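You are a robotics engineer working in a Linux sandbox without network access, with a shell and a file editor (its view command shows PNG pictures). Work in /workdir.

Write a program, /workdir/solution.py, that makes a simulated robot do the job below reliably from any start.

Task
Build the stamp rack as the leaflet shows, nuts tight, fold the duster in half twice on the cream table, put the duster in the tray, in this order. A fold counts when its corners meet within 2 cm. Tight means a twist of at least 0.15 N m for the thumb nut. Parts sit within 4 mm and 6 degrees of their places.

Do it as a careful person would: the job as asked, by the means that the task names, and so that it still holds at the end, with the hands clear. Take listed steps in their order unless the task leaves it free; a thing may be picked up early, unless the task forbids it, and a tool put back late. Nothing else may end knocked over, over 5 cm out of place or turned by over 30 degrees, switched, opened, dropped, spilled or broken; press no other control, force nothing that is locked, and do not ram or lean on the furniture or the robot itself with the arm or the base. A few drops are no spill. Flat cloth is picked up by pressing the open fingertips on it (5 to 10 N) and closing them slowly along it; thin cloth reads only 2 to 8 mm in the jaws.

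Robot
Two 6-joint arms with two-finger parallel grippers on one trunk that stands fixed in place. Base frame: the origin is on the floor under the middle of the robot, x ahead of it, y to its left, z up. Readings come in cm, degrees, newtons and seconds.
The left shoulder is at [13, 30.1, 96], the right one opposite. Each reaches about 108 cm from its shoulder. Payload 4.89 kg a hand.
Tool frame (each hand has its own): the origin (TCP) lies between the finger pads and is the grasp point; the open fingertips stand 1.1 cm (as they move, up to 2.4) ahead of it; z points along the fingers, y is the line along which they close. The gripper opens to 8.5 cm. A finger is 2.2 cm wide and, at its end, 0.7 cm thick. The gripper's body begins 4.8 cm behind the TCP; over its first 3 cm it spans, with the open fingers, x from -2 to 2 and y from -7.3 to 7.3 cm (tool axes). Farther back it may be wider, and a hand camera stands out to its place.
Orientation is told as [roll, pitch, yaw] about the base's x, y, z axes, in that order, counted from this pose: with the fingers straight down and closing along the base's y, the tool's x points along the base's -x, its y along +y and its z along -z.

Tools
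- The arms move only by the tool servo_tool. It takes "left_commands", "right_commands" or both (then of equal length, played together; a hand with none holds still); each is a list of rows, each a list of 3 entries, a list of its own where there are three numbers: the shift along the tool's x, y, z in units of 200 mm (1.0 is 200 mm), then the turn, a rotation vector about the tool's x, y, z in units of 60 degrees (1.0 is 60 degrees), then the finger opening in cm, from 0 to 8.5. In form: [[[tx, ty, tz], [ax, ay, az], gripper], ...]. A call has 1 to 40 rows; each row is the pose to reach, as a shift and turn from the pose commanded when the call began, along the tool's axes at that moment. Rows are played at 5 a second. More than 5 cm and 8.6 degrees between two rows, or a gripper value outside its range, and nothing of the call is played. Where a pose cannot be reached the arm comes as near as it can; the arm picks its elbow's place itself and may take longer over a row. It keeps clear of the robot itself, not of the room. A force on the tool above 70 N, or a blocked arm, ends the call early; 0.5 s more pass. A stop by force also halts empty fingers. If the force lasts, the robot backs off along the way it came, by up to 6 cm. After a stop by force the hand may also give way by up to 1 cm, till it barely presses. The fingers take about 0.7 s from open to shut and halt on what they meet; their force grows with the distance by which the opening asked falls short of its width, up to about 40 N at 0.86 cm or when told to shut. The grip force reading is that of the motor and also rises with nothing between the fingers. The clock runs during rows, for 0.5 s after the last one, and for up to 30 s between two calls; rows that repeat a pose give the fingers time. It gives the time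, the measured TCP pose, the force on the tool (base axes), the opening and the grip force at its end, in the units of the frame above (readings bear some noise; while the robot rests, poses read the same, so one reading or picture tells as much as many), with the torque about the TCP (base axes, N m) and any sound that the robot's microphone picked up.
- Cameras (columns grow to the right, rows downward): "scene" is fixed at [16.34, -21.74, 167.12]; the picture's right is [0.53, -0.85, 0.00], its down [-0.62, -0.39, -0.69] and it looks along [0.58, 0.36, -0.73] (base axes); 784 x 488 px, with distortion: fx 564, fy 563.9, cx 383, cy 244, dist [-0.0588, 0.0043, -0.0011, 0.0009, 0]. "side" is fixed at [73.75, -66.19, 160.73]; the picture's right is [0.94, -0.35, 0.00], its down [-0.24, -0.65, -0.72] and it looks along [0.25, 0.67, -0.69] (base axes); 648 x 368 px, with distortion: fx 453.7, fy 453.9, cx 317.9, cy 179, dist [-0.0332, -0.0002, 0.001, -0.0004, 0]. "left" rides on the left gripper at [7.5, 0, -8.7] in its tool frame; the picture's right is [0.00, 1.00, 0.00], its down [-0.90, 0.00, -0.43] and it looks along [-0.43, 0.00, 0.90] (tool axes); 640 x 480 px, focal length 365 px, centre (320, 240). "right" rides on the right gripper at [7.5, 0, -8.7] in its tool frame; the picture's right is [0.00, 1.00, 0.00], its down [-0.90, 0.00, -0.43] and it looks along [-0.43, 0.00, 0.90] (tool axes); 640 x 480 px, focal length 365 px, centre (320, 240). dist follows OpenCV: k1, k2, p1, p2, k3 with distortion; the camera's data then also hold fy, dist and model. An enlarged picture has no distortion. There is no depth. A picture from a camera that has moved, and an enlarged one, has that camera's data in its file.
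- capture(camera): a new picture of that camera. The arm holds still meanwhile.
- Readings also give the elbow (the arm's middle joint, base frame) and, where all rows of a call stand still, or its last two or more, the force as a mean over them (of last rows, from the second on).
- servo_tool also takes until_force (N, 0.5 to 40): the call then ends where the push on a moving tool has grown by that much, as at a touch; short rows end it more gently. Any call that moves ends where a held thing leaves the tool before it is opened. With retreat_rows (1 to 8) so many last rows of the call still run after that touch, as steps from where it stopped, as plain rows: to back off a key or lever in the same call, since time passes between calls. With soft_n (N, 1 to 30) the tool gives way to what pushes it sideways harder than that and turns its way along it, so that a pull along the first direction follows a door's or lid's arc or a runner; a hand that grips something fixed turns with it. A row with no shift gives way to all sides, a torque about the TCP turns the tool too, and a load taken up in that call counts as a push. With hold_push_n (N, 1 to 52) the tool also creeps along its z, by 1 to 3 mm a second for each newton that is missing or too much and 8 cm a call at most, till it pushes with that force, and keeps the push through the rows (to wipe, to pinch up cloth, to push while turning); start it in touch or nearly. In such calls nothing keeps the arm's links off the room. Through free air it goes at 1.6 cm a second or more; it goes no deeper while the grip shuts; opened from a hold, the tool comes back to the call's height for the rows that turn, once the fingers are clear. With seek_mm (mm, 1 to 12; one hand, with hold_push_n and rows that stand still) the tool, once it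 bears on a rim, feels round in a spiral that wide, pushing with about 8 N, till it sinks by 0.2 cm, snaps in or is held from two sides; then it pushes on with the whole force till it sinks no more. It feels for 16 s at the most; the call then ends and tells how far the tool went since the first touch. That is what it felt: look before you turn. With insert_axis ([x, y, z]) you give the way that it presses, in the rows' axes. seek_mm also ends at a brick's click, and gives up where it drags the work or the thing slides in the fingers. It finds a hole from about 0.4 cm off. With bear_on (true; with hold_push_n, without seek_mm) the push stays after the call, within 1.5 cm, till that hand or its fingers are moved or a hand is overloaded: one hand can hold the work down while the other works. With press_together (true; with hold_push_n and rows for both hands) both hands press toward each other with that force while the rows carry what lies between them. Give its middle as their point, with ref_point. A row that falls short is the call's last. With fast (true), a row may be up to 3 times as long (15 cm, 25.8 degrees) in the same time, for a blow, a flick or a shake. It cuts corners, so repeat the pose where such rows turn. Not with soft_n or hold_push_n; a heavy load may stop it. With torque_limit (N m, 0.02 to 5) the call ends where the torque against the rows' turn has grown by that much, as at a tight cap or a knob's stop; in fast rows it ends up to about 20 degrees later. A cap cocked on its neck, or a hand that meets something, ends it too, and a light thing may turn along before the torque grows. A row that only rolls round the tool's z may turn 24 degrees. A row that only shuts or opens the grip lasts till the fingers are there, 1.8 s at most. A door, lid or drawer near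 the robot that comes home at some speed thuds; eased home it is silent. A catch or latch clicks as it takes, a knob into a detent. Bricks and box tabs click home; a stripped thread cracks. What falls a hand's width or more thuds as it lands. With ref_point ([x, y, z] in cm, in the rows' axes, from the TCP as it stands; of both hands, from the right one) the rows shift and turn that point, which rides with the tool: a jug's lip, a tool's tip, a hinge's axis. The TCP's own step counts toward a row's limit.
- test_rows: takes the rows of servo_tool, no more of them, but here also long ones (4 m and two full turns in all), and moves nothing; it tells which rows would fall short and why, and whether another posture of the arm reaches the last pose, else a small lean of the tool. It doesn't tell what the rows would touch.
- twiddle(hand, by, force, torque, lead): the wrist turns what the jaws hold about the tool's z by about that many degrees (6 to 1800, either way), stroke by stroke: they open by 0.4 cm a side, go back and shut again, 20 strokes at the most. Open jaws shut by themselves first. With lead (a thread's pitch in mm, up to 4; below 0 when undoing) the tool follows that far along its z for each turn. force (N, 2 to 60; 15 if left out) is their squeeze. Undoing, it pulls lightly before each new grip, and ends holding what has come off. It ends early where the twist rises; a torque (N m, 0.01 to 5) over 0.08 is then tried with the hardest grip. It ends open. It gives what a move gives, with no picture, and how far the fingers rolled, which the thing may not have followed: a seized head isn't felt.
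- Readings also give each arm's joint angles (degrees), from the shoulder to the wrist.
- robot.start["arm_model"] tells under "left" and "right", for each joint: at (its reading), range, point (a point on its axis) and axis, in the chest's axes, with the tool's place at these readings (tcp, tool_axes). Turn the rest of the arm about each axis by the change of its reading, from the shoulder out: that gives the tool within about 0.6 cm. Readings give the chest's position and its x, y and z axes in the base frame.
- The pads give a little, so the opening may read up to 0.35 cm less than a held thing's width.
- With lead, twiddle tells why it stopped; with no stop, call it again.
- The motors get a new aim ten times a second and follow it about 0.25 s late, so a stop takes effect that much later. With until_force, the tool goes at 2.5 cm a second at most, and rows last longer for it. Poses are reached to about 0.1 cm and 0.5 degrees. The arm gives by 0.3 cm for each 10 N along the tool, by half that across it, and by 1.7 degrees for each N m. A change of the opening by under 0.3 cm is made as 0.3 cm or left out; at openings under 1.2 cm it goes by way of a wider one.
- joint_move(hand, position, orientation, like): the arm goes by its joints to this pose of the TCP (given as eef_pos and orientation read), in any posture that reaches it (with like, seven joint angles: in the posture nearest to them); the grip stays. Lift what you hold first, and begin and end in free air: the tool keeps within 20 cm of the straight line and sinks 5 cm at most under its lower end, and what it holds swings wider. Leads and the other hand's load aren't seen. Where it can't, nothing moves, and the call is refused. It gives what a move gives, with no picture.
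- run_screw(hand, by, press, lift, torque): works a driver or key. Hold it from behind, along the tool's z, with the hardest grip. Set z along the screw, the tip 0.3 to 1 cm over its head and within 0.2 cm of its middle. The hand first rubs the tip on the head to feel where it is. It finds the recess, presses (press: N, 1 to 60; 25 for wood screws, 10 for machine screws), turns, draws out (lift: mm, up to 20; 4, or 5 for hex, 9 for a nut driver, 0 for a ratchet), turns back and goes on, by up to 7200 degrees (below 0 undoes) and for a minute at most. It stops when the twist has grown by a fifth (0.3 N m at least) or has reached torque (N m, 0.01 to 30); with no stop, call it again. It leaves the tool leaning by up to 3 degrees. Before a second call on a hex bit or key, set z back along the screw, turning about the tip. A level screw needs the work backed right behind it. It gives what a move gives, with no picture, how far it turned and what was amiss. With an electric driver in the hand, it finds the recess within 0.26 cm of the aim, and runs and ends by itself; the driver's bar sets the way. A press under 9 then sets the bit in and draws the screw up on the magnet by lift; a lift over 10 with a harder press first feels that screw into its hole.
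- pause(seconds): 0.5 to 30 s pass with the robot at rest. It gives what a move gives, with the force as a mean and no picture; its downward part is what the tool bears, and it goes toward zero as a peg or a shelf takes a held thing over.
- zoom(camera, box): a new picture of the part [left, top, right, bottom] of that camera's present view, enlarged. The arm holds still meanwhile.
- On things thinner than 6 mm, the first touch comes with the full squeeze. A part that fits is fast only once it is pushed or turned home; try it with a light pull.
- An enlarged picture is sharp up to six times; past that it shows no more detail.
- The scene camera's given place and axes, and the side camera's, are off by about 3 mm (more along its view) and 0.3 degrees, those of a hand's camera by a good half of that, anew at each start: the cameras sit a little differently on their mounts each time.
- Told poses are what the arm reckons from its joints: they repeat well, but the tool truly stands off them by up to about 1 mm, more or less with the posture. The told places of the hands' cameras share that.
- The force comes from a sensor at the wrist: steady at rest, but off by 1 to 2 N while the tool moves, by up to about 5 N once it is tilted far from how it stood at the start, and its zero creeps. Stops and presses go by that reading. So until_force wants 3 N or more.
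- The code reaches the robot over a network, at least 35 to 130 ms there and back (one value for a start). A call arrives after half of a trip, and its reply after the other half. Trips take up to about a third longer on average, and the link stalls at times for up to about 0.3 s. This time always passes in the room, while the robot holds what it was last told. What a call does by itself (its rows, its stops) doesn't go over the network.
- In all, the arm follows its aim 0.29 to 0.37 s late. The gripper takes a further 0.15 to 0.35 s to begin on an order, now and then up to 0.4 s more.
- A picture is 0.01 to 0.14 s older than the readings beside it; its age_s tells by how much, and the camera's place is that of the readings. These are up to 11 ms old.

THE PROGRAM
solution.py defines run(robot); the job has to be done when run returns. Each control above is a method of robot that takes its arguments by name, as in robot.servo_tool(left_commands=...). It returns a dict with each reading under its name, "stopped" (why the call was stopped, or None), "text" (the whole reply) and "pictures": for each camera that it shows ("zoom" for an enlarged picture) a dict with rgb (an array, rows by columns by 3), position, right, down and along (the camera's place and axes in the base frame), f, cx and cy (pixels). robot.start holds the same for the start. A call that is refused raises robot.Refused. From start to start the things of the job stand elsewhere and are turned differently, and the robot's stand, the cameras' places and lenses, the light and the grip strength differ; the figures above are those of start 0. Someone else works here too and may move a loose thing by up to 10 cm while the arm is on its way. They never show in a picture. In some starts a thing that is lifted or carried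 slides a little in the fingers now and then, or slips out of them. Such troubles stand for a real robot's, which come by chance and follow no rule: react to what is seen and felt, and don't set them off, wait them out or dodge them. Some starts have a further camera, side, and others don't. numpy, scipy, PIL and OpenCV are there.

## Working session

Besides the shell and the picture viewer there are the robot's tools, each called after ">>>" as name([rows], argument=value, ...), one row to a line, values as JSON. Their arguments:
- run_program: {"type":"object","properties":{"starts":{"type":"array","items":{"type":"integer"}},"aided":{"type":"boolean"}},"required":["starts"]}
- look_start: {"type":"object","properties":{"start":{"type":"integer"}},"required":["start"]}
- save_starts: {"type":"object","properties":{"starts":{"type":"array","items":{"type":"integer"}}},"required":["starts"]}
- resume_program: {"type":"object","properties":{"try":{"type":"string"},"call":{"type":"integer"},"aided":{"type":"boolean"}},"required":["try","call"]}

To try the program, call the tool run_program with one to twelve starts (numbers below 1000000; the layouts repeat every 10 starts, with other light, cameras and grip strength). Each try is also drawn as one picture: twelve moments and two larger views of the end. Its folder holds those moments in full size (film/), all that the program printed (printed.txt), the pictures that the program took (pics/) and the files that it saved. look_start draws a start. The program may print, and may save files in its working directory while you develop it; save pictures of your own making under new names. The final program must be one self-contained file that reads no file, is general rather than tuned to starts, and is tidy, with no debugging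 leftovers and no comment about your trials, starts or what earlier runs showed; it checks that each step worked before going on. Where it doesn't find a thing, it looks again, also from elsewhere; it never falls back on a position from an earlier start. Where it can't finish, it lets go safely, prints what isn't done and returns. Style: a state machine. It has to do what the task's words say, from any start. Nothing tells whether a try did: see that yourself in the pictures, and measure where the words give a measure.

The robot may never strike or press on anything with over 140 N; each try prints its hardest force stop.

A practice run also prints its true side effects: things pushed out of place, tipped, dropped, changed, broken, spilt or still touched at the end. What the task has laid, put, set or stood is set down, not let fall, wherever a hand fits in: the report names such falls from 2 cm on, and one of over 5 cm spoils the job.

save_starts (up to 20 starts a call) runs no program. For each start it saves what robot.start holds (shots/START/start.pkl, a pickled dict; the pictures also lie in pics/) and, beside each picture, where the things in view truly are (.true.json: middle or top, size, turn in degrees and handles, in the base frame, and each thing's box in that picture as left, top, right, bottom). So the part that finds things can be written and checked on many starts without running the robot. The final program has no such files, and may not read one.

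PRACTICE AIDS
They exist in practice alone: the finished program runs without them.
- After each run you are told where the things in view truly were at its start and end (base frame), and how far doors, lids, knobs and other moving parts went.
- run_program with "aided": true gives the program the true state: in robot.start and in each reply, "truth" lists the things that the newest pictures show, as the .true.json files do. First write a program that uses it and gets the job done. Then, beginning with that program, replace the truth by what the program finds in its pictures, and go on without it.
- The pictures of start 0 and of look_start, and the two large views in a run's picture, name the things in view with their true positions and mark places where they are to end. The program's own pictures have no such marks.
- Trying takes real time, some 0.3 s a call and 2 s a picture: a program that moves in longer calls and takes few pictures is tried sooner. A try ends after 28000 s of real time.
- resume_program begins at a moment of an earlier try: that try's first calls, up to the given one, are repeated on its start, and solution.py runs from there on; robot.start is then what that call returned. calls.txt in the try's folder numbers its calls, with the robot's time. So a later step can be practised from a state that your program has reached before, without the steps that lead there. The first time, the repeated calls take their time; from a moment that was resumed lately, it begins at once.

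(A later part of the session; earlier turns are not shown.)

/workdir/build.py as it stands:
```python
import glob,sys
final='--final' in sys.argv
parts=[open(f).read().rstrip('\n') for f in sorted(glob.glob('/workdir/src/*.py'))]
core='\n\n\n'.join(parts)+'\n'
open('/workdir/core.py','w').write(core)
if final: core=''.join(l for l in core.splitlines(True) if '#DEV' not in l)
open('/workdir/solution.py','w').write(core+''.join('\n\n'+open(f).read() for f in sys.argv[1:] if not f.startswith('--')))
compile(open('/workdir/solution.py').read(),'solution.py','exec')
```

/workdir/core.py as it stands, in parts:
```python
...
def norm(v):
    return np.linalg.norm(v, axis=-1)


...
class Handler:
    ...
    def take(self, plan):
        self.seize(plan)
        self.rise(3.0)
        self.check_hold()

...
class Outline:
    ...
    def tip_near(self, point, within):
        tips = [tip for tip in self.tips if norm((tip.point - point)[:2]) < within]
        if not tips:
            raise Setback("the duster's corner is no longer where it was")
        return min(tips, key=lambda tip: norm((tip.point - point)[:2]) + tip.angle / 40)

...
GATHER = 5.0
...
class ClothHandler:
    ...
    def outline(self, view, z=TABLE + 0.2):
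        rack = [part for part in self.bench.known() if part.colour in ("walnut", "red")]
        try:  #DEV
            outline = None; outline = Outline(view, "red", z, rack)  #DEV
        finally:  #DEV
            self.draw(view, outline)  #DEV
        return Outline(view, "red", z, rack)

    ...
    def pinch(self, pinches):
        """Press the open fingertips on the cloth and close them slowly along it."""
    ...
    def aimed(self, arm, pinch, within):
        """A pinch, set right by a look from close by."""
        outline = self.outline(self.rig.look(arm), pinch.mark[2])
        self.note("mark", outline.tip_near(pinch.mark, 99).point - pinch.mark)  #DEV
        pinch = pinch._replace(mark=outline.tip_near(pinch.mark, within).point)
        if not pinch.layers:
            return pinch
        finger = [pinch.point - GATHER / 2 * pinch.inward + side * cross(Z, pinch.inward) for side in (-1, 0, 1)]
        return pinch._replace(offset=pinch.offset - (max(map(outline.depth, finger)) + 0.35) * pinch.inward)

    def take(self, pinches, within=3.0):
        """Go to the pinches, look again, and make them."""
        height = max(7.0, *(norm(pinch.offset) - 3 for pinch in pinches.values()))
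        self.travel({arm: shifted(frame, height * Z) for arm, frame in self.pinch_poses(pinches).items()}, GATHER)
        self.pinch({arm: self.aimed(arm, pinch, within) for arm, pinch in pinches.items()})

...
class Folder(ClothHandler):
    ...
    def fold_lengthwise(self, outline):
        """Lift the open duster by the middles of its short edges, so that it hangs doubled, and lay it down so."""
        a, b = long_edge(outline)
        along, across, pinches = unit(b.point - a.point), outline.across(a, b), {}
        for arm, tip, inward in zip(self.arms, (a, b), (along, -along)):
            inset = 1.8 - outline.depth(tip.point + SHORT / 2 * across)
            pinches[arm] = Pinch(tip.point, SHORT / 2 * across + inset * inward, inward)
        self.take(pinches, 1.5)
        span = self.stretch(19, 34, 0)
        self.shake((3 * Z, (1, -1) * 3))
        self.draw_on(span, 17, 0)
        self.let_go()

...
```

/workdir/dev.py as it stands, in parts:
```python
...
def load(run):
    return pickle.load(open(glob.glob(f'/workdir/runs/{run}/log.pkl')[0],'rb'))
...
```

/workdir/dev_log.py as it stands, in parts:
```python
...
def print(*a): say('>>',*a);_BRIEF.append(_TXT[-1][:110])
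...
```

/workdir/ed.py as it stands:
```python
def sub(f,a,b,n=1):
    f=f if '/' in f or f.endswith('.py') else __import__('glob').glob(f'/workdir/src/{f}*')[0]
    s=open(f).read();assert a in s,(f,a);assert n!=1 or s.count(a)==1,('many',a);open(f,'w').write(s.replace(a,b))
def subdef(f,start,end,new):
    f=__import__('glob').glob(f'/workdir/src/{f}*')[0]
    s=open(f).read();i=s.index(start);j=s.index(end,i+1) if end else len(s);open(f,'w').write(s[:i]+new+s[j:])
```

```bash
cd /workdir && cat src/00_head.py src/10_geom.py src/20_arm.py src/75_outline.py src/90_job.py dev_log.py cs.py
```

```text
"""Build the stamp rack, fold the duster twice and put it in the tray.

Lengths are in cm, angles in degrees, forces in N. A pose is a 4 x 4 matrix in the base frame.
The job is a state machine (see Job): each state looks, acts, checks, and names the next state.
"""
import itertools
import math
from collections import namedtuple
from functools import cached_property, lru_cache

import cv2
import numpy as np
from scipy.ndimage import binary_fill_holes, gaussian_filter1d, grey_opening, maximum_filter1d
from scipy.spatial import ConvexHull, KDTree
from scipy.spatial.transform import Rotation

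TABLE = 74.0
X, Y, Z = np.eye(3)
DOWN = np.diag([-1.0, 1.0, -1.0])
WIDE = 8.5


class Setback(Exception):
    """A step did not work; the state may be tried again."""


class Slipped(Setback):
    """The fingers no longer hold what they should."""
# ---------------------------------------------------------------- geometry

def norm(v):
    return np.linalg.norm(v, axis=-1)


def unit(v):
    v = np.asarray(v, float)
    return v / np.maximum(norm(v), 1e-9)[..., None]


def wrap(angle, period=360.0):
    return (angle + period / 2) % period - period / 2


def bearing(v):
    return math.degrees(math.atan2(v[1], v[0]))


def heading(angle):
    return np.array([math.cos(math.radians(angle)), math.sin(math.radians(angle)), 0.0])


def angle_between(a, b):
    return math.degrees(math.acos(min(1.0, max(-1.0, unit(a) @ unit(b)))))


def cross(a, b):
    return np.array([a[1] * b[2] - a[2] * b[1], a[2] * b[0] - a[0] * b[2], a[0] * b[1] - a[1] * b[0]])


def turn(vector):
    """The rotation matrix of a rotation vector in degrees."""
    return cv2.Rodrigues(np.radians(np.asarray(vector, float)))[0]


def turn_vector(rotation):
    return Rotation.from_matrix(rotation).as_rotvec(degrees=True)


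def swing(a, b):
    """The shortest rotation vector that takes direction a to direction b."""
    axis = cross(a, b)
    if norm(axis) < 1e-6:
        axis = cross(a, X if abs(a[0]) < 0.9 else Y)
    return unit(axis) * angle_between(a, b)


def pose(position, rotation=None):
    result = np.eye(4)
    result[:3, 3] = position
    if rotation is not None:
        result[:3, :3] = rotation
    return result


def level(position, yaw=0.0):
    return pose(position, turn(Z * yaw))


def inverse(frame):
    return pose(-frame[:3, :3].T @ frame[:3, 3], frame[:3, :3].T)


def apply(frame, points):
    return np.asarray(points, float) @ frame[:3, :3].T + frame[:3, 3]


def shifted(frame, by):
    return pose(frame[:3, 3] + by, frame[:3, :3])


def at_height(point, z):
    return np.array([point[0], point[1], z], float)


def hand_pose(position, yaw=0.0, lean=0.0, toward=0.0):
    """Fingers down and turned by yaw, then leant so that they point toward a bearing."""
    return pose(position, turn(heading(toward - 90) * lean) @ turn(Z * yaw) @ DOWN)


def lean_and_yaw(frame):
    """Split a tool's orientation into its lean (a rotation vector) and its yaw."""
    lean = swing(-Z, frame[:3, 2])
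    return lean, bearing(-(turn(-lean) @ frame[:3, 0]))


def box_corners(low, high):
    return np.array(list(itertools.product(*zip(low, high))), float)


def rectangle(depth, width, middle=(0.0, 0.0)):
    return np.array([(-1, -1), (1, -1), (1, 1), (-1, 1)]) * (depth / 2, width / 2) + middle


def circle(radius, middle=(0.0, 0.0), count=16):
    angles = np.arange(count) * 2 * np.pi / count
    return np.c_[np.cos(angles), np.sin(angles)] * radius + middle


def stations(length, pitch):
    """Evenly spread fractions along a length, about one for each pitch."""
    count = max(1, round(length / pitch))
    return (np.arange(count) + 0.5) / count


def segment_distance(points, a, b):
    share = np.clip((points - a) @ (b - a) / max((b - a) @ (b - a), 1e-9), 0, 1)
    return norm(points - a - share[..., None] * (b - a))
# ---------------------------------------------------------------- the arms

CAMERA = np.array([7.5, 0.0, -8.7])
GIVE = 0.03
LANDMARKS = np.array([(0, 0, 0), (0, 0, -20), CAMERA])
Posture = namedtuple("Posture", "pan roll spare joints")


def fingertip(opening):
    """How far the fingertips stand ahead of the TCP."""
    return math.sqrt(5.715 ** 2 - (opening / 2 - 0.6) ** 2) - 3.285


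@lru_cache(maxsize=256)
def hand_boxes(opening):
    """The hand as boxes (low and high corner, tool frame); the first four are the fingers."""
    tip, gap, outer = fingertip(opening), opening / 2, 6.3 + 0.12 * opening
    paired = [(1.1, gap, gap + 0.7, tip - 3.8, tip),
              (0.8, gap + 0.7, gap + 1.35, tip - 3.8, tip - 0.65),
              (1.9, max(gap - 0.3, 0), gap + 3.0, tip - 5.4, tip - 3.8),
              (2.0, min(gap, 2.5), (gap + 3.6 + outer) / 2, tip - 6.9, tip - 5.4),
              (2.0, min(gap, 2.5), outer, -9.6, tip - 6.9)]
    boxes = []
    for half, near, far, back, front in paired:
        boxes += [((-half, near, back), (half, far, front)), ((-half, -far, back), (half, -near, front))]
    boxes += [((-1.6, -4.3, -9.6), (1.6, 4.3, -4.8)), ((-3.6, -3.8, -20), (3.6, 3.8, -9.6)),
              ((-5.4, -1.6, -12.5), (-3, 1.6, -8)), ((3, -1.5, -13), (10, 1.5, -7.9))]
    return np.array(boxes)


class Arm:
    """One arm: its readings, the pose it was last told to take, and what it can reach."""

    def __init__(self, side, start):
        self.side = side
        model = start["arm_model"][side]
        point, axis = np.array(model["point"]), np.array(model["axis"])
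        across = axis[1]
        self.shoulder = point[0] + start["chest position"]
        self.upper = norm(cross(point[3] - point[1], across))
        self.fore = norm(cross(point[4] - point[3], across))
        self.offset = (point[5] - point[0]) @ across
        self.knuckle = abs((point[6] - point[5]) @ axis[5])
        self.length = abs((np.array(model["tcp"]) - point[5]) @ axis[6])
        self.camera_shift = np.zeros(3)
        self.white = None
        self.read(start)
        self.aim = self.pose
        self.grip = min(self.opening, WIDE)

    def read(self, reply):
        rotation = Rotation.from_euler("xyz", reply[f"{self.side}_orientation"], degrees=True)
        self.pose = pose(reply[f"{self.side}_eef_pos"], rotation.as_matrix() @ DOWN)
        self.force = np.array(reply[f"{self.side}_wrist_force"], float)
        self.torque = np.array(reply[f"{self.side}_torque"], float)
        self.opening = float(reply[f"{self.side}_opening"])

    @property
    def position(self):
        return self.pose[:3, 3]

    @property
    def unloaded(self):
        """Where the tool would be if the arm did not give way to a clear push."""
        return shifted(self.pose, -GIVE * self.force * (norm(self.force) > 7))

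    def posture(self, frame):
        """The arm's posture for a tool pose; spare is below zero if a limit is passed."""
        along = frame[:3, 2]
        wrist = frame[:3, 3] - self.length * along - self.shoulder
        radius = max(math.hypot(wrist[0], wrist[1]), abs(self.offset) + 1)
        pan = bearing(wrist) - math.degrees(math.asin(self.offset / radius))
        out, across = heading(pan), heading(pan + 90)
        link = cross(along, across)
        squareness = math.sqrt(link @ link)
        link /= max(squareness, 1e-6)
        knuckle = wrist - self.knuckle * link
        end = knuckle - self.offset * across
        span = math.sqrt(end @ end)
        roll = math.degrees(math.atan2(cross(link, frame[:3, 0]) @ along, -link @ frame[:3, 0]))
        spare = min(self.upper + self.fore - 0.5 - span, span - 24,
                    (171 - abs(roll)) / 3, (squareness - 0.5) * 30)
        raised = math.acos(min(1.0, (self.upper ** 2 + span ** 2 - self.fore ** 2) / (2 * self.upper * span)))
        rise = math.atan2(end[2], end @ out) + raised
        elbow = self.upper * (math.cos(rise) * out + math.sin(rise) * Z)
        joints = np.array([wrist + 8 * along, wrist - 2 * along, wrist, knuckle - 2 * link, knuckle, end, elbow])
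        return Posture(pan, roll, spare, joints + self.shoulder)

    def reaches(self, frame, spare=0.0):
        return self.posture(frame).spare >= spare

    def outward(self, point):
        return bearing(np.asarray(point)[:2] - self.shoulder[:2])

    def drawn_in(self, frame):
        """The pose, moved toward the shoulder as far as the arm's length demands."""
        inward = -heading(self.outward(frame[:3, 3]))
        for distance in np.arange(0, 25, 0.25):
            if self.reaches(shifted(frame, inward * distance)):
                return shifted(frame, inward * distance)
        return frame

    def between(self, start, goal):
        """The way between two poses as a function of its share, and the angle turned on it.

        The hand turns the way round that keeps the last joint inside its range.
        """
        (lean0, yaw0), (lean1, yaw1) = lean_and_yaw(start), lean_and_yaw(goal)
        first, last = self.posture(start), self.posture(goal)
        expected = last.roll + last.pan - first.roll - first.pan
        spin = expected + wrap(yaw1 - yaw0 - expected)

        def way(share):
            rotation = turn(lean0 + share * (lean1 - lean0)) @ turn(Z * (yaw0 + share * spin)) @ DOWN
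            return pose(start[:3, 3] + share * (goal[:3, 3] - start[:3, 3]), rotation)

        probes = [way(share)[:3, :3] for share in np.linspace(0, 1, 5)]
        return way, 4 * max(norm(turn_vector(a.T @ b)) for a, b in zip(probes, probes[1:]))

    def line(self, goals, step=4.0, start=None):
        """Poses through the goals, near enough to each other to be rows."""
        poses, start = [], self.aim if start is None else start
        for goal in goals:
            way, angle = self.between(start, goal)
            count = max(1, math.ceil(norm(goal[:3, 3] - start[:3, 3]) / step), math.ceil(angle / 7.8))
            poses += [way((k + 1) / count) for k in range(count)]
            start = goal
        return poses

    def row(self, frame, grip):
        change = inverse(self.aim) @ frame
        return [(change[:3, 3] / 20).tolist(), (turn_vector(change[:3, :3]) / 60).tolist(), float(grip)]


class Rig:
    """The robot's controls, in terms of poses in the base frame."""

    def __init__(self, robot):
        self.robot = robot
        self.left, self.right = Arm("left", robot.start), Arm("right", robot.start)
        self.reply = robot.start
        self.heard = ""

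    def servo(self, commands, **options):
        rows = {f"{arm.side}_commands": rows for arm, rows in commands.items()}
        try:
            self.reply = self.robot.servo_tool(**rows, **options)
        except self.robot.Refused as refusal:
            raise Setback(f"a move was refused: {refusal}") from refusal
        self.left.read(self.reply)
        self.right.read(self.reply)
        self.heard += "".join(line for line in self.reply["text"].splitlines() if "heard" in line)
        return self.reply["stopped"]

    def play(self, tracks, **options):
        """Play equally long lists of (pose, opening). Returns why the call stopped early, or None."""
        tracks = {arm: list(track) for arm, track in tracks.items()}
        while any(tracks.values()):
            count = 40
            for arm, track in tracks.items():
                turned = [np.trace(arm.aim[:3, :3].T @ frame[:3, :3]) < -0.9 for frame, _ in track[:count]]
                count = max(1, turned.index(True)) if any(turned) else len(turned)
            commands = {arm: [arm.row(*entry) for entry in track[:count]] for arm, track in tracks.items()}
            stopped = self.servo(commands, **options)
            if not stopped and "hand out of" in self.reply["text"]:
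                stopped = "out of reach"
            for arm, track in tracks.items():
                arm.aim, arm.grip = track[count - 1]
                del track[:count]
                astray = norm(arm.position - arm.aim[:3, 3]) > 0.8 + 0.07 * norm(arm.force)
                if astray and not stopped and "hold_push_n" not in options:
                    stopped = "fell short"
            for arm in tracks:
                if stopped or "hold_push_n" in options:
                    arm.aim = arm.unloaded
                elif norm(arm.force) < 5:
                    arm.aim = arm.between(arm.aim, arm.pose)[0](0.35)
            if stopped:
                return stopped
        return None

    def follow(self, tracks):
        """Play tracks through free air. If anything stops them, go back a little; that is a setback."""
        ways = {arm: [arm.aim] + [frame for frame, _ in track] for arm, track in tracks.items()}
        stopped = self.play(tracks)
        if stopped:
            for arm, way in ways.items():
                reached = np.argmin([norm(apply(frame, LANDMARKS) - apply(arm.pose, LANDMARKS)).sum() for frame in way])
                self.glide(arm, way[max(reached - 2, 0):reached + 1][::-1])
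            raise Setback(f"the hand stopped on its way ({stopped})")

    def glide(self, arm, goals, step=4.0, grip=None, rest=0, **options):
        """Move one hand through the goals. Returns why it stopped early, or None."""
        poses = arm.line(goals, step)
        grip = arm.grip if grip is None else grip
        return self.play({arm: [(frame, grip) for frame in poses + poses[-1:] * rest]}, **options)

    def move(self, arm, goals, step=4.0, grip=None, rest=0):
        """Move one hand through free air; anything that stops it is a setback."""
        stopped = self.glide(arm, goals, step, grip, rest)
        if stopped == "fell short":
            stopped = self.glide(arm, goals[-1:], step, grip, rest)
        if stopped:
            raise Setback(f"the {arm.side} hand stopped on its way ({stopped})")

    def together(self, goals, step=3.0, grip=None, rest=0):
        """Tracks that take the hands through equally many goals, arriving at each at the same time."""
        tracks = {arm: [] for arm in goals}
        for stage in zip(*goals.values()):
            starts = [track[-1][0] if track else arm.aim for arm, track in tracks.items()]
            count = max(len(arm.line([goal], step, start)) for arm, start, goal in zip(goals, starts, stage))
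            for arm, start, goal in zip(goals, starts, stage):
                way = arm.between(start, goal)[0]
                tracks[arm] += [(way((k + 1) / count), arm.grip if grip is None else grip) for k in range(count)]
        return {arm: track + track[-1:] * rest for arm, track in tracks.items()}

    def set_grip(self, arm, opening):
        self.play({arm: [(arm.aim, opening)]})

    def settle(self, arm, goal, point=(0.0, 0.0, 0.0), tolerance=0.04, tries=5):
        """Nudge the hand until a point that rides with it is over its place in the goal pose."""
        for _ in range(tries):
            error = apply(goal, point) - apply(arm.pose, point)
            if norm(error[:2]) <= tolerance and abs(error[2]) <= 0.15:
                return
            self.move(arm, [shifted(arm.aim, 0.8 * error)])

    def roll(self, arm, angle, grip, sink=0.0, step=23.0, lead_in=0, end_grip=None, **options):
< truncated lines 366-371 >
...         rows.append(rows[-1][:2] + [end_grip])
        stopped = self.servo({arm: rows}, **options)
        arm.grip = rows[-1][2]
        arm.aim = arm.unloaded if stopped or "hold_push_n" in options else arm.aim @ level(Z * sink, angle)
        return stopped

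    def calibrate(self, arm):
        """Learn the table's white and, from the open fingers, where the hand's camera really sits."""
        if arm.opening < WIDE - 0.2:
            self.set_grip(arm, WIDE)
        arm.white = self.look(arm).white
        shift, score = camera_offset([self.look(arm, (left, 270, left + 160, 390)) for left in (80, 400)])
        if score > 0.5:
            arm.camera_shift = arm.camera_shift + shift

    def look(self, arm, box=None):
        """A picture from the hand's camera, enlarged if a box is given."""
        try:
            if box is None:
                picture = self.robot.capture(camera=arm.side)["pictures"][arm.side]
            else:
                picture = self.robot.zoom(camera=arm.side, box=[int(v) for v in box])["pictures"]["zoom"]
        except self.robot.Refused as refusal:
            raise Setback(f"a picture was refused: {refusal}") from refusal
        return View(picture, arm.pose, arm.opening, arm.camera_shift, arm.white)

    def look_at(self, arm, points, margin=1.0):
        """An enlarged picture that just holds the points."""
        local = apply(inverse(arm.pose), points) - CAMERA - arm.camera_shift
        depth = np.maximum(local @ (-0.43, 0.0, 0.903), 1.0)
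        pixels = np.c_[local[:, 1], local @ (-0.903, 0.0, -0.43)] * 365 / depth[:, None] + (320, 240)
        border = margin * 365 / depth.min()
        low, high = np.maximum(pixels.min(0) - border, 0), np.minimum(pixels.max(0) + border, (640, 480))
        size = np.array([4, 3]) * math.ceil(np.clip(max((high - low) / (4, 3)), 32, 160))
        if size[0] > 560:
            return self.look(arm)
        corner = np.clip(np.round((low + high - size) / 2), 0, (640, 480) - size)
        return self.look(arm, [*corner, *(corner + size)])
# ---------------------------------------------------------------- silhouettes

# inward: the direction that halves the angle; sharpness: by how much the outline turns right at the point.
Tip = namedtuple("Tip", "point inward angle sharpness")


class Outline:
    """The silhouette of the largest thing of a colour in a view, laid onto a level plane."""

    PITCH = 0.1

    def __init__(self, view, colour, z, others=()):
        mask = (view.likeness(colour) > 0.5).astype(np.uint8) * view.clear
        for part in others:
            hull = view.project(apply(part.pose, part.shape.hull))
            cv2.fillConvexPoly(mask, cv2.convexHull(hull.round().astype(np.int32)), 0)
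        mask = cv2.morphologyEx(mask, cv2.MORPH_CLOSE, np.ones((3, 3), np.uint8))
        contours = cv2.findContours(mask, cv2.RETR_EXTERNAL, cv2.CHAIN_APPROX_NONE)[0]
        contour = max(contours, key=cv2.contourArea, default=None)
        if contour is None or cv2.contourArea(contour) < 1500:
            raise Setback(f"nothing large and {colour} is in sight")
        ring = view.onto(np.r_[contour[:, 0], contour[:1, 0]], z)
        run = np.r_[0, np.cumsum(norm(np.diff(ring, axis=0)))]
        ring = np.column_stack([np.interp(np.arange(0, run[-1], self.PITCH), run, column) for column in ring.T])
        self.points = gaussian_filter1d(ring, 1.0, axis=0, mode="wrap")
        self.free = pick_pixels(cv2.erode(view.clear, np.ones((7, 7), np.uint8)), view.project(self.points)) > 0
        self.polygon = self.points[:, :2].astype(np.float32)
        self.area = cv2.contourArea(self.polygon)
        (x, y), sides, angle = cv2.minAreaRect(self.polygon)
        self.length, self.width = max(sides), min(sides)
        self.frame = level((x, y, z), wrap(angle + 90 * (sides[0] > sides[1]), 180))

    def depth(self, point):
        """How far inside the silhouette a point is (below zero: outside)."""
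        return cv2.pointPolygonTest(self.polygon, (float(point[0]), float(point[1])), True)

    def legs(self, length):
        return [unit(np.roll(self.points, side * round(length / self.PITCH), 0) - self.points) for side in (1, -1)]

    @cached_property
    def tips(self):
        """The places where the outline comes to a point."""
        wide, close = (np.degrees(np.arccos(np.clip((a * b).sum(1), -1, 1))) for a, b in map(self.legs, (2.5, 0.7)))
        inward, blunt = unit(sum(self.legs(4.0))), wide + 0.5 * close
        peaks = np.flatnonzero((blunt == -maximum_filter1d(-blunt, 41, mode="wrap")) & (wide < 150) & self.free)
        return [Tip(self.points[k], inward[k], wide[k], 180 - close[k])
                for k in peaks if self.depth(self.points[k] + inward[k]) > 0]

    def tip_toward(self, direction):
        """The tip that lies farthest in a direction."""
        if not self.tips:
            raise Setback("the duster shows no corner")
        return max(self.tips, key=lambda tip: tip.point @ unit(direction) - tip.angle / 40)

    def tip_near(self, point, within):
        tips = [tip for tip in self.tips if norm((tip.point - point)[:2]) < within]
        if not tips:
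            raise Setback("the duster's corner is no longer where it was")
        return min(tips, key=lambda tip: norm((tip.point - point)[:2]) + tip.angle / 40)

    def corner_pairs(self, shortest, longest):
        """The pairs of roughly square tips that are so far apart, the left one first."""
        corners = sorted((tip for tip in self.tips if 62 < tip.angle < 122), key=lambda tip: -tip.point[1])
        return [(a, b) for a, b in itertools.combinations(corners, 2) if shortest < norm(a.point - b.point) < longest]

    def bend(self, a, b):
        """Where the outline between two tips is farthest from the straight line, and how far that is."""
        first, last = sorted(np.argmin(norm(self.points - tip.point)) for tip in (a, b))
        arc = min(self.points[first:last + 1], np.r_[self.points[last:], self.points[:first + 1]], key=len)
        distances = segment_distance(arc, a.point, b.point)
        return arc[distances.argmax()], distances.max()

    def across(self, a, b):
        """The direction that leads squarely from the line between two tips into the silhouette."""
        normal = unit(cross(Z, b.point - a.point))
        return normal * np.sign(normal @ (self.frame[:3, 3] - a.point))


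def hem_strength(view, start, direction):
    """How clearly the edge of a layer of cloth shows on the layer under it, from a point in about a direction."""
    along, aside = np.arange(0.6, 7, 0.05)[:, None, None], np.arange(-1.2, 1.21, 0.04)[:, None]
    strengths = []
    for angle in bearing(direction) + np.arange(-15, 16, 2):
        points = start + along * heading(angle) + aside * heading(angle + 90)
        profile = np.log(pick_pixels(view.image[..., 0], view.project(points)) + 0.02).mean(0)
        strengths.append(np.abs(gaussian_filter1d(profile, 1.5) - gaussian_filter1d(profile, 6))[18:-18].max())
    return max(strengths)
# ---------------------------------------------------------------- the job

class Job:
    """The state machine. Each state is a method that returns the next state, or None at the end."""

    PATIENCE = 6

    def __init__(self, robot):
        self.rig = Rig(robot)
        self.builder = Builder(self.rig, self.rig.left)
        self.setbacks = 0
        self.fallback = self.prepare

    def run(self):
        state = self.prepare
        while state:
            try:
                state = state()
            except Setback as setback:
                print(f"{state.__name__}: {setback}")
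                self.setbacks += 1
                state = self.fallback if self.setbacks <= self.PATIENCE else None

    def prepare(self):
        rig = self.rig
        for arm in (rig.left, rig.right):
            rig.calibrate(arm)
        rig.move(rig.right, [hand_pose((52, -25, TABLE + 28))])
        self.fallback = self.regroup
        return self.survey

    def regroup(self):
        self.builder.rise(4.0)
        self.builder.check_hold()
        if self.builder.load:
            self.builder.put_aside()
        return self.survey

    def survey(self):
        self.builder.survey(max(self.setbacks - 1, 0))
        return self.check_rack if self.builder.filled or self.setbacks else self.place_base

    def place_base(self):
        self.builder.prepare_site()
        return self.assemble

    def assemble(self):
        index = self.builder.open_places[0]
        self.builder.fit(index)
        self.setbacks = 0
        return self.check_rack if PLACES[index].kind == "nut" or not self.builder.open_places else self.assemble

    def check_rack(self):
        self.builder.review(max(self.setbacks - 1, 0))
        if not self.builder.open_places:
            return None
        return self.assemble if self.builder.filled or self.builder.unfinished else self.place_base


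def run(robot):
    Job(robot).run()
import pickle, traceback, time as _time, builtins as _bi
np.set_printoptions(suppress=True, precision=2, linewidth=200)
NAMES={'base':'stamp rack base','pad':'small ink pad','post':'rack post','bar':'slotted bar','stamp':'round stamp','nut':'thumb nut','knob':'stamp knob'}
class Stop(BaseException): pass
_TXT=[];_BRIEF=[]
class Spy:
    def __init__(s, robot): s.r=robot; s.truth=robot.start.get('truth'); s.clock=robot.start.get('clock',0); s.calls=0; s.pics=0; s.log=[]; s.limit=1e9; s.wall=1e9; s.t0=_time.time()
    def __getattr__(s, name):
        f=getattr(s.r,name)
        if name not in ('servo_tool','capture','zoom','pause','joint_move','twiddle'): return f
        def g(**k):
            if s.clock>s.limit or _time.time()-s.t0>s.wall: raise Stop()
            o=f(**k); s.calls+=1; s.clock=o.get('clock',s.clock)
            if name in('capture','zoom'): s.truth=o.get('truth'); s.pics+=1
            for l in o['text'].splitlines():
                if 'so far' in l: continue
                if 'heard' in l or 'hand out of' in l or 'left the' in l or '70 N' in l or 'block' in l: say('!!',l[:200])
            return o
        return g
SPY=None
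def _fmt(a): return f'{a:.2f}' if isinstance(a,(float,np.floating)) else str(a)
def say(*a): _TXT.append(' '.join([f'[{SPY.calls} {SPY.clock:.0f}s]',*map(_fmt,a)]))
def print(*a): say('>>',*a);_BRIEF.append(_TXT[-1][:110])
def _note(self,label,part,*a): say(label,getattr(part,'name',part),*a)
def _err(p):
    T=[t for t in SPY.truth or [] if t['name']==NAMES.get(p.kind)]
    if not T or p.pose is None: return ''
    t=min(T,key=lambda t:norm(p.middle-t['centre']))
    return f"err {p.middle-t['centre']} tilt {p.tilt:.0f}/{t['tilt']}"+('' if p.kind in('nut','knob') else f" yaw {wrap(p.yaw-90-t['yaw']):.1f}")
def _pack(v): return dict(jpg=cv2.imencode('.jpg',v.rgb,[1,96,cv2.IMWRITE_JPEG_SAMPLING_FACTOR,cv2.IMWRITE_JPEG_SAMPLING_FACTOR_444])[1].tobytes(),**{k:getattr(v,k) for k in('tool','opening','eye','axes','focal','centre','white')})
def _show(self,label,views,part=None,*a):
    B=self.bench
    SPY.log.append(dict(label=label,call=SPY.calls,views=[_pack(v) for v in views],poses=[None if p.pose is None else p.pose.copy() for p in B.parts],fitted=[p.fitted for p in B.parts],part=None if part is None else B.parts.index(part),truth=SPY.truth,heaps=B.heaps))
    n=len(SPY.log)-1
    if part is None: say(f'#{n}',label,' '.join(f"{p.name}:{'MISSING' if p.pose is None else f'{p.middle.round(1)}/{p.tilt:.0f}'}" for p in B.parts if not p.fitted))
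    else: say(f'#{n}',label,part.name,part.middle,_err(part) or f'tilt {part.tilt:.0f}',*a)
Handler.note=_note;Handler.show=_show
_run=run
def main(robot): _run(robot)
def run(robot):
    global SPY
    SPY=Spy(robot)
    try: main(SPY)
    except Stop: print('LIMIT')
    except Exception: _TXT.append(traceback.format_exc());_BRIEF.append(_TXT[-1][-400:])
    pickle.dump(SPY.log,open('log.pkl','wb'))
    print('END real',round(_time.time()-SPY.t0),'pics',SPY.pics)
    open('log.txt','w').write('\n'.join(_TXT)+'\n')
    _bi.print('\n'.join(_BRIEF[-9:]))
# python3 cs.py [-cols] 013_50:1,2 013_51:all  -> top-down sheet of logged cloth entries
import sys;sys.path.insert(0,'/workdir')
from dev import *
a=sys.argv[1:];cols=6
if a[0].startswith('-'): cols=int(a[0][1:]);a=a[1:]
S=min(1560//cols,520);ims=[]
def tile(e,name,raw=False):
    t=e['truth']
    if e['label']=='snap':
        im=cv2.imdecode(np.frombuffer(e['jpg'],np.uint8),1);c=e['cam'];m=min(im.shape[:2]);off=(im.shape[1]-m)//2;k=S/m;im=cv2.resize(im[:m,off:off+m],(S,S),interpolation=cv2.INTER_AREA)
        for j,q in enumerate(t['own_corners'] if t else []):
            P=np.array([c['right'],c['down'],c['along']])@(np.array(q)-c['position']);cv2.circle(im,tuple(((P[:2]/P[2]*c['f']+(c['cx']-off,c['cy']))*k).astype(int).tolist()),2,[(0,255,0),(0,255,255),(255,255,255),(0,0,0)][j],-1)
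    elif e['label']=='scene':
        im=cv2.imdecode(np.frombuffer(e['jpg'],np.uint8),1);c=e['cam']
        P=np.array([c['right'],c['down'],c['along']])@((np.array(t['centre']) if t else np.array([75,20,80]))-c['position']);u=P[:2]/P[2]*c['f']+(c['cx'],c['cy']);k=S/(52*c['f']/P[2])
        im=cv2.warpAffine(im,np.array([[k,0,S/2-k*u[0]],[0,k,S/2-k*u[1]]]),(S,S),flags=cv2.INTER_CUBIC)
    else:
        v=unpack(e['views'][0]);o=e['outline']
        if o is None or raw or v.eye[2]<100:
            k=S/640;im=cv2.copyMakeBorder(cv2.resize(v.rgb[::-1,::-1,::-1],None,fx=k,fy=k,interpolation=cv2.INTER_AREA),0,S,0,0,0)[:S,:S].copy();px=lambda q:tuple((((639,479)-v.project(q))*k).astype(int).tolist())
        else:
            c=(o.min(0)+o.max(0))/2;w=max(np.ptp(o,axis=0).max()+5,24);k=S/w
            g=np.stack(np.meshgrid(*[w/2-np.arange(S)/k]*2,indexing='ij'),-1);P=np.concatenate([g+c[:2],np.full((S,S,1),c[2])],-1)
            im=np.ascontiguousarray(pick_pixels(v.rgb,v.project(P))[...,::-1])
            def px(q): q=v.onto(v.project(q),c[2]);return int((w/2-q[1]+c[1])*k),int((w/2-q[0]+c[0])*k)
        for p,i,an,sh in e['tips']:
            if an<125: cv2.line(im,px(p),px(p-1.5*i),(255,0,0),1)
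        if o is not None:
            for q in o[::4]: cv2.circle(im,px(q),0,(255,255,0),-1)
        for j,q in enumerate(t['own_corners'] if t else []): cv2.circle(im,px(q),2,[(0,255,0),(0,255,255),(255,255,255),(0,0,0)][j],-1)
    cv2.putText(im,name,(2,11),0,.4,(0,0,255));return im
for x in a:
    r,ns=x.split(':');L=load(r.replace('_','_start'))
    if ns=='all': ns=[i for i,e in enumerate(L) if e['label'] in('scene','snap') or e['label']=='cloth' and e['outline'] is not None and e['views'][0]['eye'][2]>100]
    elif ns=='every': ns=range(len(L))
    elif ns=='top': ns=[i for i,e in enumerate(L) if e['label']=='cloth' and e['outline'] is not None and e['views'][0]['eye'][2]>100]
    else: ns=list(map(int,ns.split(',')))
    ims+=[tile(L[n],f"{r.split('_')[1]}#{n}") for n in ns]
cv2.imwrite('/workdir/tmp/a.png',vs([hs(ims[i:i+cols]) for i in range(0,len(ims),cols)]))
```

```bash
cd /workdir; grep -n "mark" runs/027_start6*/log.txt | head -60
```

```text
runs/027_start60/log.txt:7:[22 30s] marks [ 0.09 -0.22  0.  ]
runs/027_start60/log.txt:16:[35 74s] marks [-0.12 -0.2   0.  ]
runs/027_start60/log.txt:25:[48 120s] marks [ 2.06 -0.87  0.  ]
runs/027_start60/log.txt:34:[62 169s] marks [ 0.06 -0.16  0.  ]
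runs/027_start60/log.txt:46:[78 218s] marks [ 0.04 -0.34  0.  ]
runs/027_start60/log.txt:55:[91 265s] marks [-0.33 -1.22  0.  ]
runs/027_start60/log.txt:64:[105 318s] marks [ 0.4  -0.35  0.  ]
runs/027_start60/log.txt:73:[119 367s] marks [ 0.06 -0.2   0.  ]
runs/027_start60/log.txt:85:[134 419s] marks [0.07 0.19 0.  ]
runs/027_start60/log.txt:94:[147 466s] marks [-0.09  0.01  0.  ]
runs/027_start60/log.txt:103:[160 508s] marks [-0.08 -1.04  0.  ]
runs/027_start61/log.txt:7:[27 47s] marks [0.16 0.28 0.  ]
runs/027_start61/log.txt:16:[40 87s] marks [ 0.37 -0.36  0.  ]
runs/027_start61/log.txt:25:[54 132s] marks [-0.04 -3.15  0.  ]
runs/027_start61/log.txt:34:[68 178s] marks [ 0.12 -0.41  0.  ]
runs/027_start61/log.txt:46:[84 227s] marks [0.02 0.14 0.  ]
runs/027_start61/log.txt:55:[97 270s] marks [ 0.   -2.21  0.  ]
runs/027_start61/log.txt:64:[110 311s] marks [ 0.06 -0.17  0.  ]
runs/027_start61/log.txt:73:[123 352s] marks [ 0.43 -0.82  0.  ]
runs/027_start61/log.txt:85:[138 399s] marks [ 0.01 -0.11  0.  ]
runs/027_start61/log.txt:94:[151 443s] marks [ 0.09 -0.27  0.  ]
runs/027_start61/log.txt:103:[163 482s] marks [ 0.23 -0.56  0.  ]
runs/027_start62/log.txt:7:[17 18s] marks [-0.08  0.19  0.  ]
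runs/027_start62/log.txt:16:[30 63s] marks [-0.03 -0.32  0.  ]
runs/027_start62/log.txt:25:[43 105s] marks [-0.23 -0.38  0.  ]
runs/027_start62/log.txt:34:[54 149s] marks [ 0.12 -0.02  0.  ]
runs/027_start62/log.txt:50:[74 203s] marks [0.09 0.03 0.  ]
runs/027_start62/log.txt:59:[87 244s] marks [-0.24 -0.83  0.  ]
runs/027_start62/log.txt:68:[100 286s] marks [ 0.22 -0.86  0.  ]
runs/027_start62/log.txt:77:[111 326s] marks [-0.29 -0.21  0.  ]
runs/027_start62/log.txt:94:[132 381s] marks [-0.25  0.3   0.  ] [ 0.26 -0.16  0.  ]
runs/027_start62/log.txt:109:[151 427s] marks [-0.84  0.2   0.  ] [-0.28 -0.14  0.  ]
runs/027_start62/log.txt:122:[167 470s] marks [-0.05 -0.08  0.  ]
runs/027_start62/log.txt:138:[186 518s] marks [-0.04 -0.37  0.  ]
runs/027_start63/log.txt:7:[32 58s] marks [1.81 1.79 0.  ]
runs/027_start63/log.txt:16:[45 101s] marks [-0.09  0.12  0.  ]
runs/027_start63/log.txt:25:[56 142s] marks [ 0.18 -0.11  0.  ]
runs/027_start63/log.txt:41:[76 192s] marks [0.25 0.65 0.  ]
runs/027_start63/log.txt:51:[88 232s] marks [ 0.04 -0.64  0.  ]
runs/027_start63/log.txt:67:[108 282s] marks [ 0.24 -0.41  0.  ]
runs/027_start63/log.txt:76:[120 323s] marks [-0.16 -0.82  0.  ]
runs/027_start63/log.txt:92:[140 373s] marks [ 0.32 -0.99  0.  ]
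runs/027_start63/log.txt:101:[153 420s] marks [ 0.35 -0.55  0.  ]
runs/027_start63/log.txt:110:[167 463s] marks [1.5  1.27 0.  ]
runs/027_start63/log.txt:119:[180 508s] marks [ 0.53 -0.65  0.  ]
runs/027_start64/log.txt:8:[27 47s] marks [-0.05  0.14  0.  ]
runs/027_start64/log.txt:17:[40 89s] marks [ 2.24 -1.44  0.  ]
runs/027_start64/log.txt:26:[55 136s] marks [-0.03 -0.18  0.  ]
runs/027_start64/log.txt:35:[70 187s] marks [ 0.21 -0.11  0.  ]
runs/027_start64/log.txt:44:[82 227s] marks [-0.1  -0.35  0.  ]
runs/027_start64/log.txt:60:[102 274s] marks [0.23 0.01 0.  ] [ 0.11 -1.17  0.  ]
runs/027_start64/log.txt:74:[120 321s] marks [-0.    0.03  0.  ]
runs/027_start64/log.txt:83:[131 363s] marks [-0.1  -0.25  0.  ]
runs/027_start64/log.txt:99:[151 414s] marks [ 0.28 -0.01  0.  ] [ 0.43 -1.09  0.  ]
runs/027_start64/log.txt:113:[168 460s] marks [ 0.13 -0.29  0.  ]
runs/027_start64/log.txt:122:[179 497s] marks [-0.02 -0.28  0.  ]
runs/027_start65/log.txt:12:[31 53s] marks [-0.07  0.06  0.  ]
runs/027_start65/log.txt:21:[44 96s] marks [ 0.12 -0.21  0.  ]
runs/027_start65/log.txt:30:[56 135s] marks [ 0.06 -0.28  0.  ]
runs/027_start66/log.txt:7:[22 32s] marks [ 0.32 -0.1   0.  ]
```

```bash
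cd /workdir && export PYTHONPATH=$PYTHONPATH:/workdir && cat > tmp/m.py <<'E'
from dev import *
import glob
for s in range(60,70):
    L=load(f'027_start{s}')
    for i,e in enumerate(L):
        if e['label']!='cloth' or e['outline'] is None or not e['truth']: continue
        c=np.array(e['truth']['own_corners'])
        d=np.sort([norm(a-b) for a,b in itertools.combinations(c,2)])
        if d[0]<20: continue
        v=e['views'][0]
        out=[]
        for q in c:
            if not e['tips']: continue
            t=min(e['tips'],key=lambda t:norm(t[0]-q))
            if norm(t[0]-q)<2: out.append(f"{q.round(1)} d{(t[0]-q)[:2].round(2)}")
        print(s,i,'eye',v['eye'].round(0),' | '.join(out))
E
python3 tmp/m.py
```

```text
67 19 eye [ 63.  25. 129.] [60.7 41.2 75.7] d[-0.08  0.24] | [61.1  6.1 74.5] d[0.19 0.2 ] | [85.3  7.9 74.9] d[-0.1   0.01] | [84.4 42.6 74.1] d[-0.19 -0.26]
67 20 eye [73. 32. 95.] [60.7 41.2 75.7] d[-0.98  0.64] | [84.4 42.6 74.1] d[-0.03 -0.24]
67 21 eye [73.  1. 95.] [61.1  6.1 74.5] d[-0.2   0.13] | [85.3  7.9 74.9] d[0.34 0.13]
```

```bash
cd /workdir && export PYTHONPATH=$PYTHONPATH:/workdir && python3 - <<'E'
from ed import *
sub('80','''        pinch = pinch._replace(mark=outline.tip_near(pinch.mark, within).point)
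        if not pinch.layers:
            return pinch
''','''        mark = outline.tip_near(pinch.mark, within).point
        if not pinch.layers:
            return pinch._replace(mark=mark) if norm(pinch.offset) < GATHER else pinch
''')
sub('85','self.take(pinches, 1.5)','self.take(pinches, 2.0)')
E
python3 build.py dev_log.py dev_c.py dev_e4.py && python3 tmp/fake.py | tail -3
```

```text
['[0 0s] last 20.50', '[0 0s] last 21.00', '[0 0s] last 17']
```

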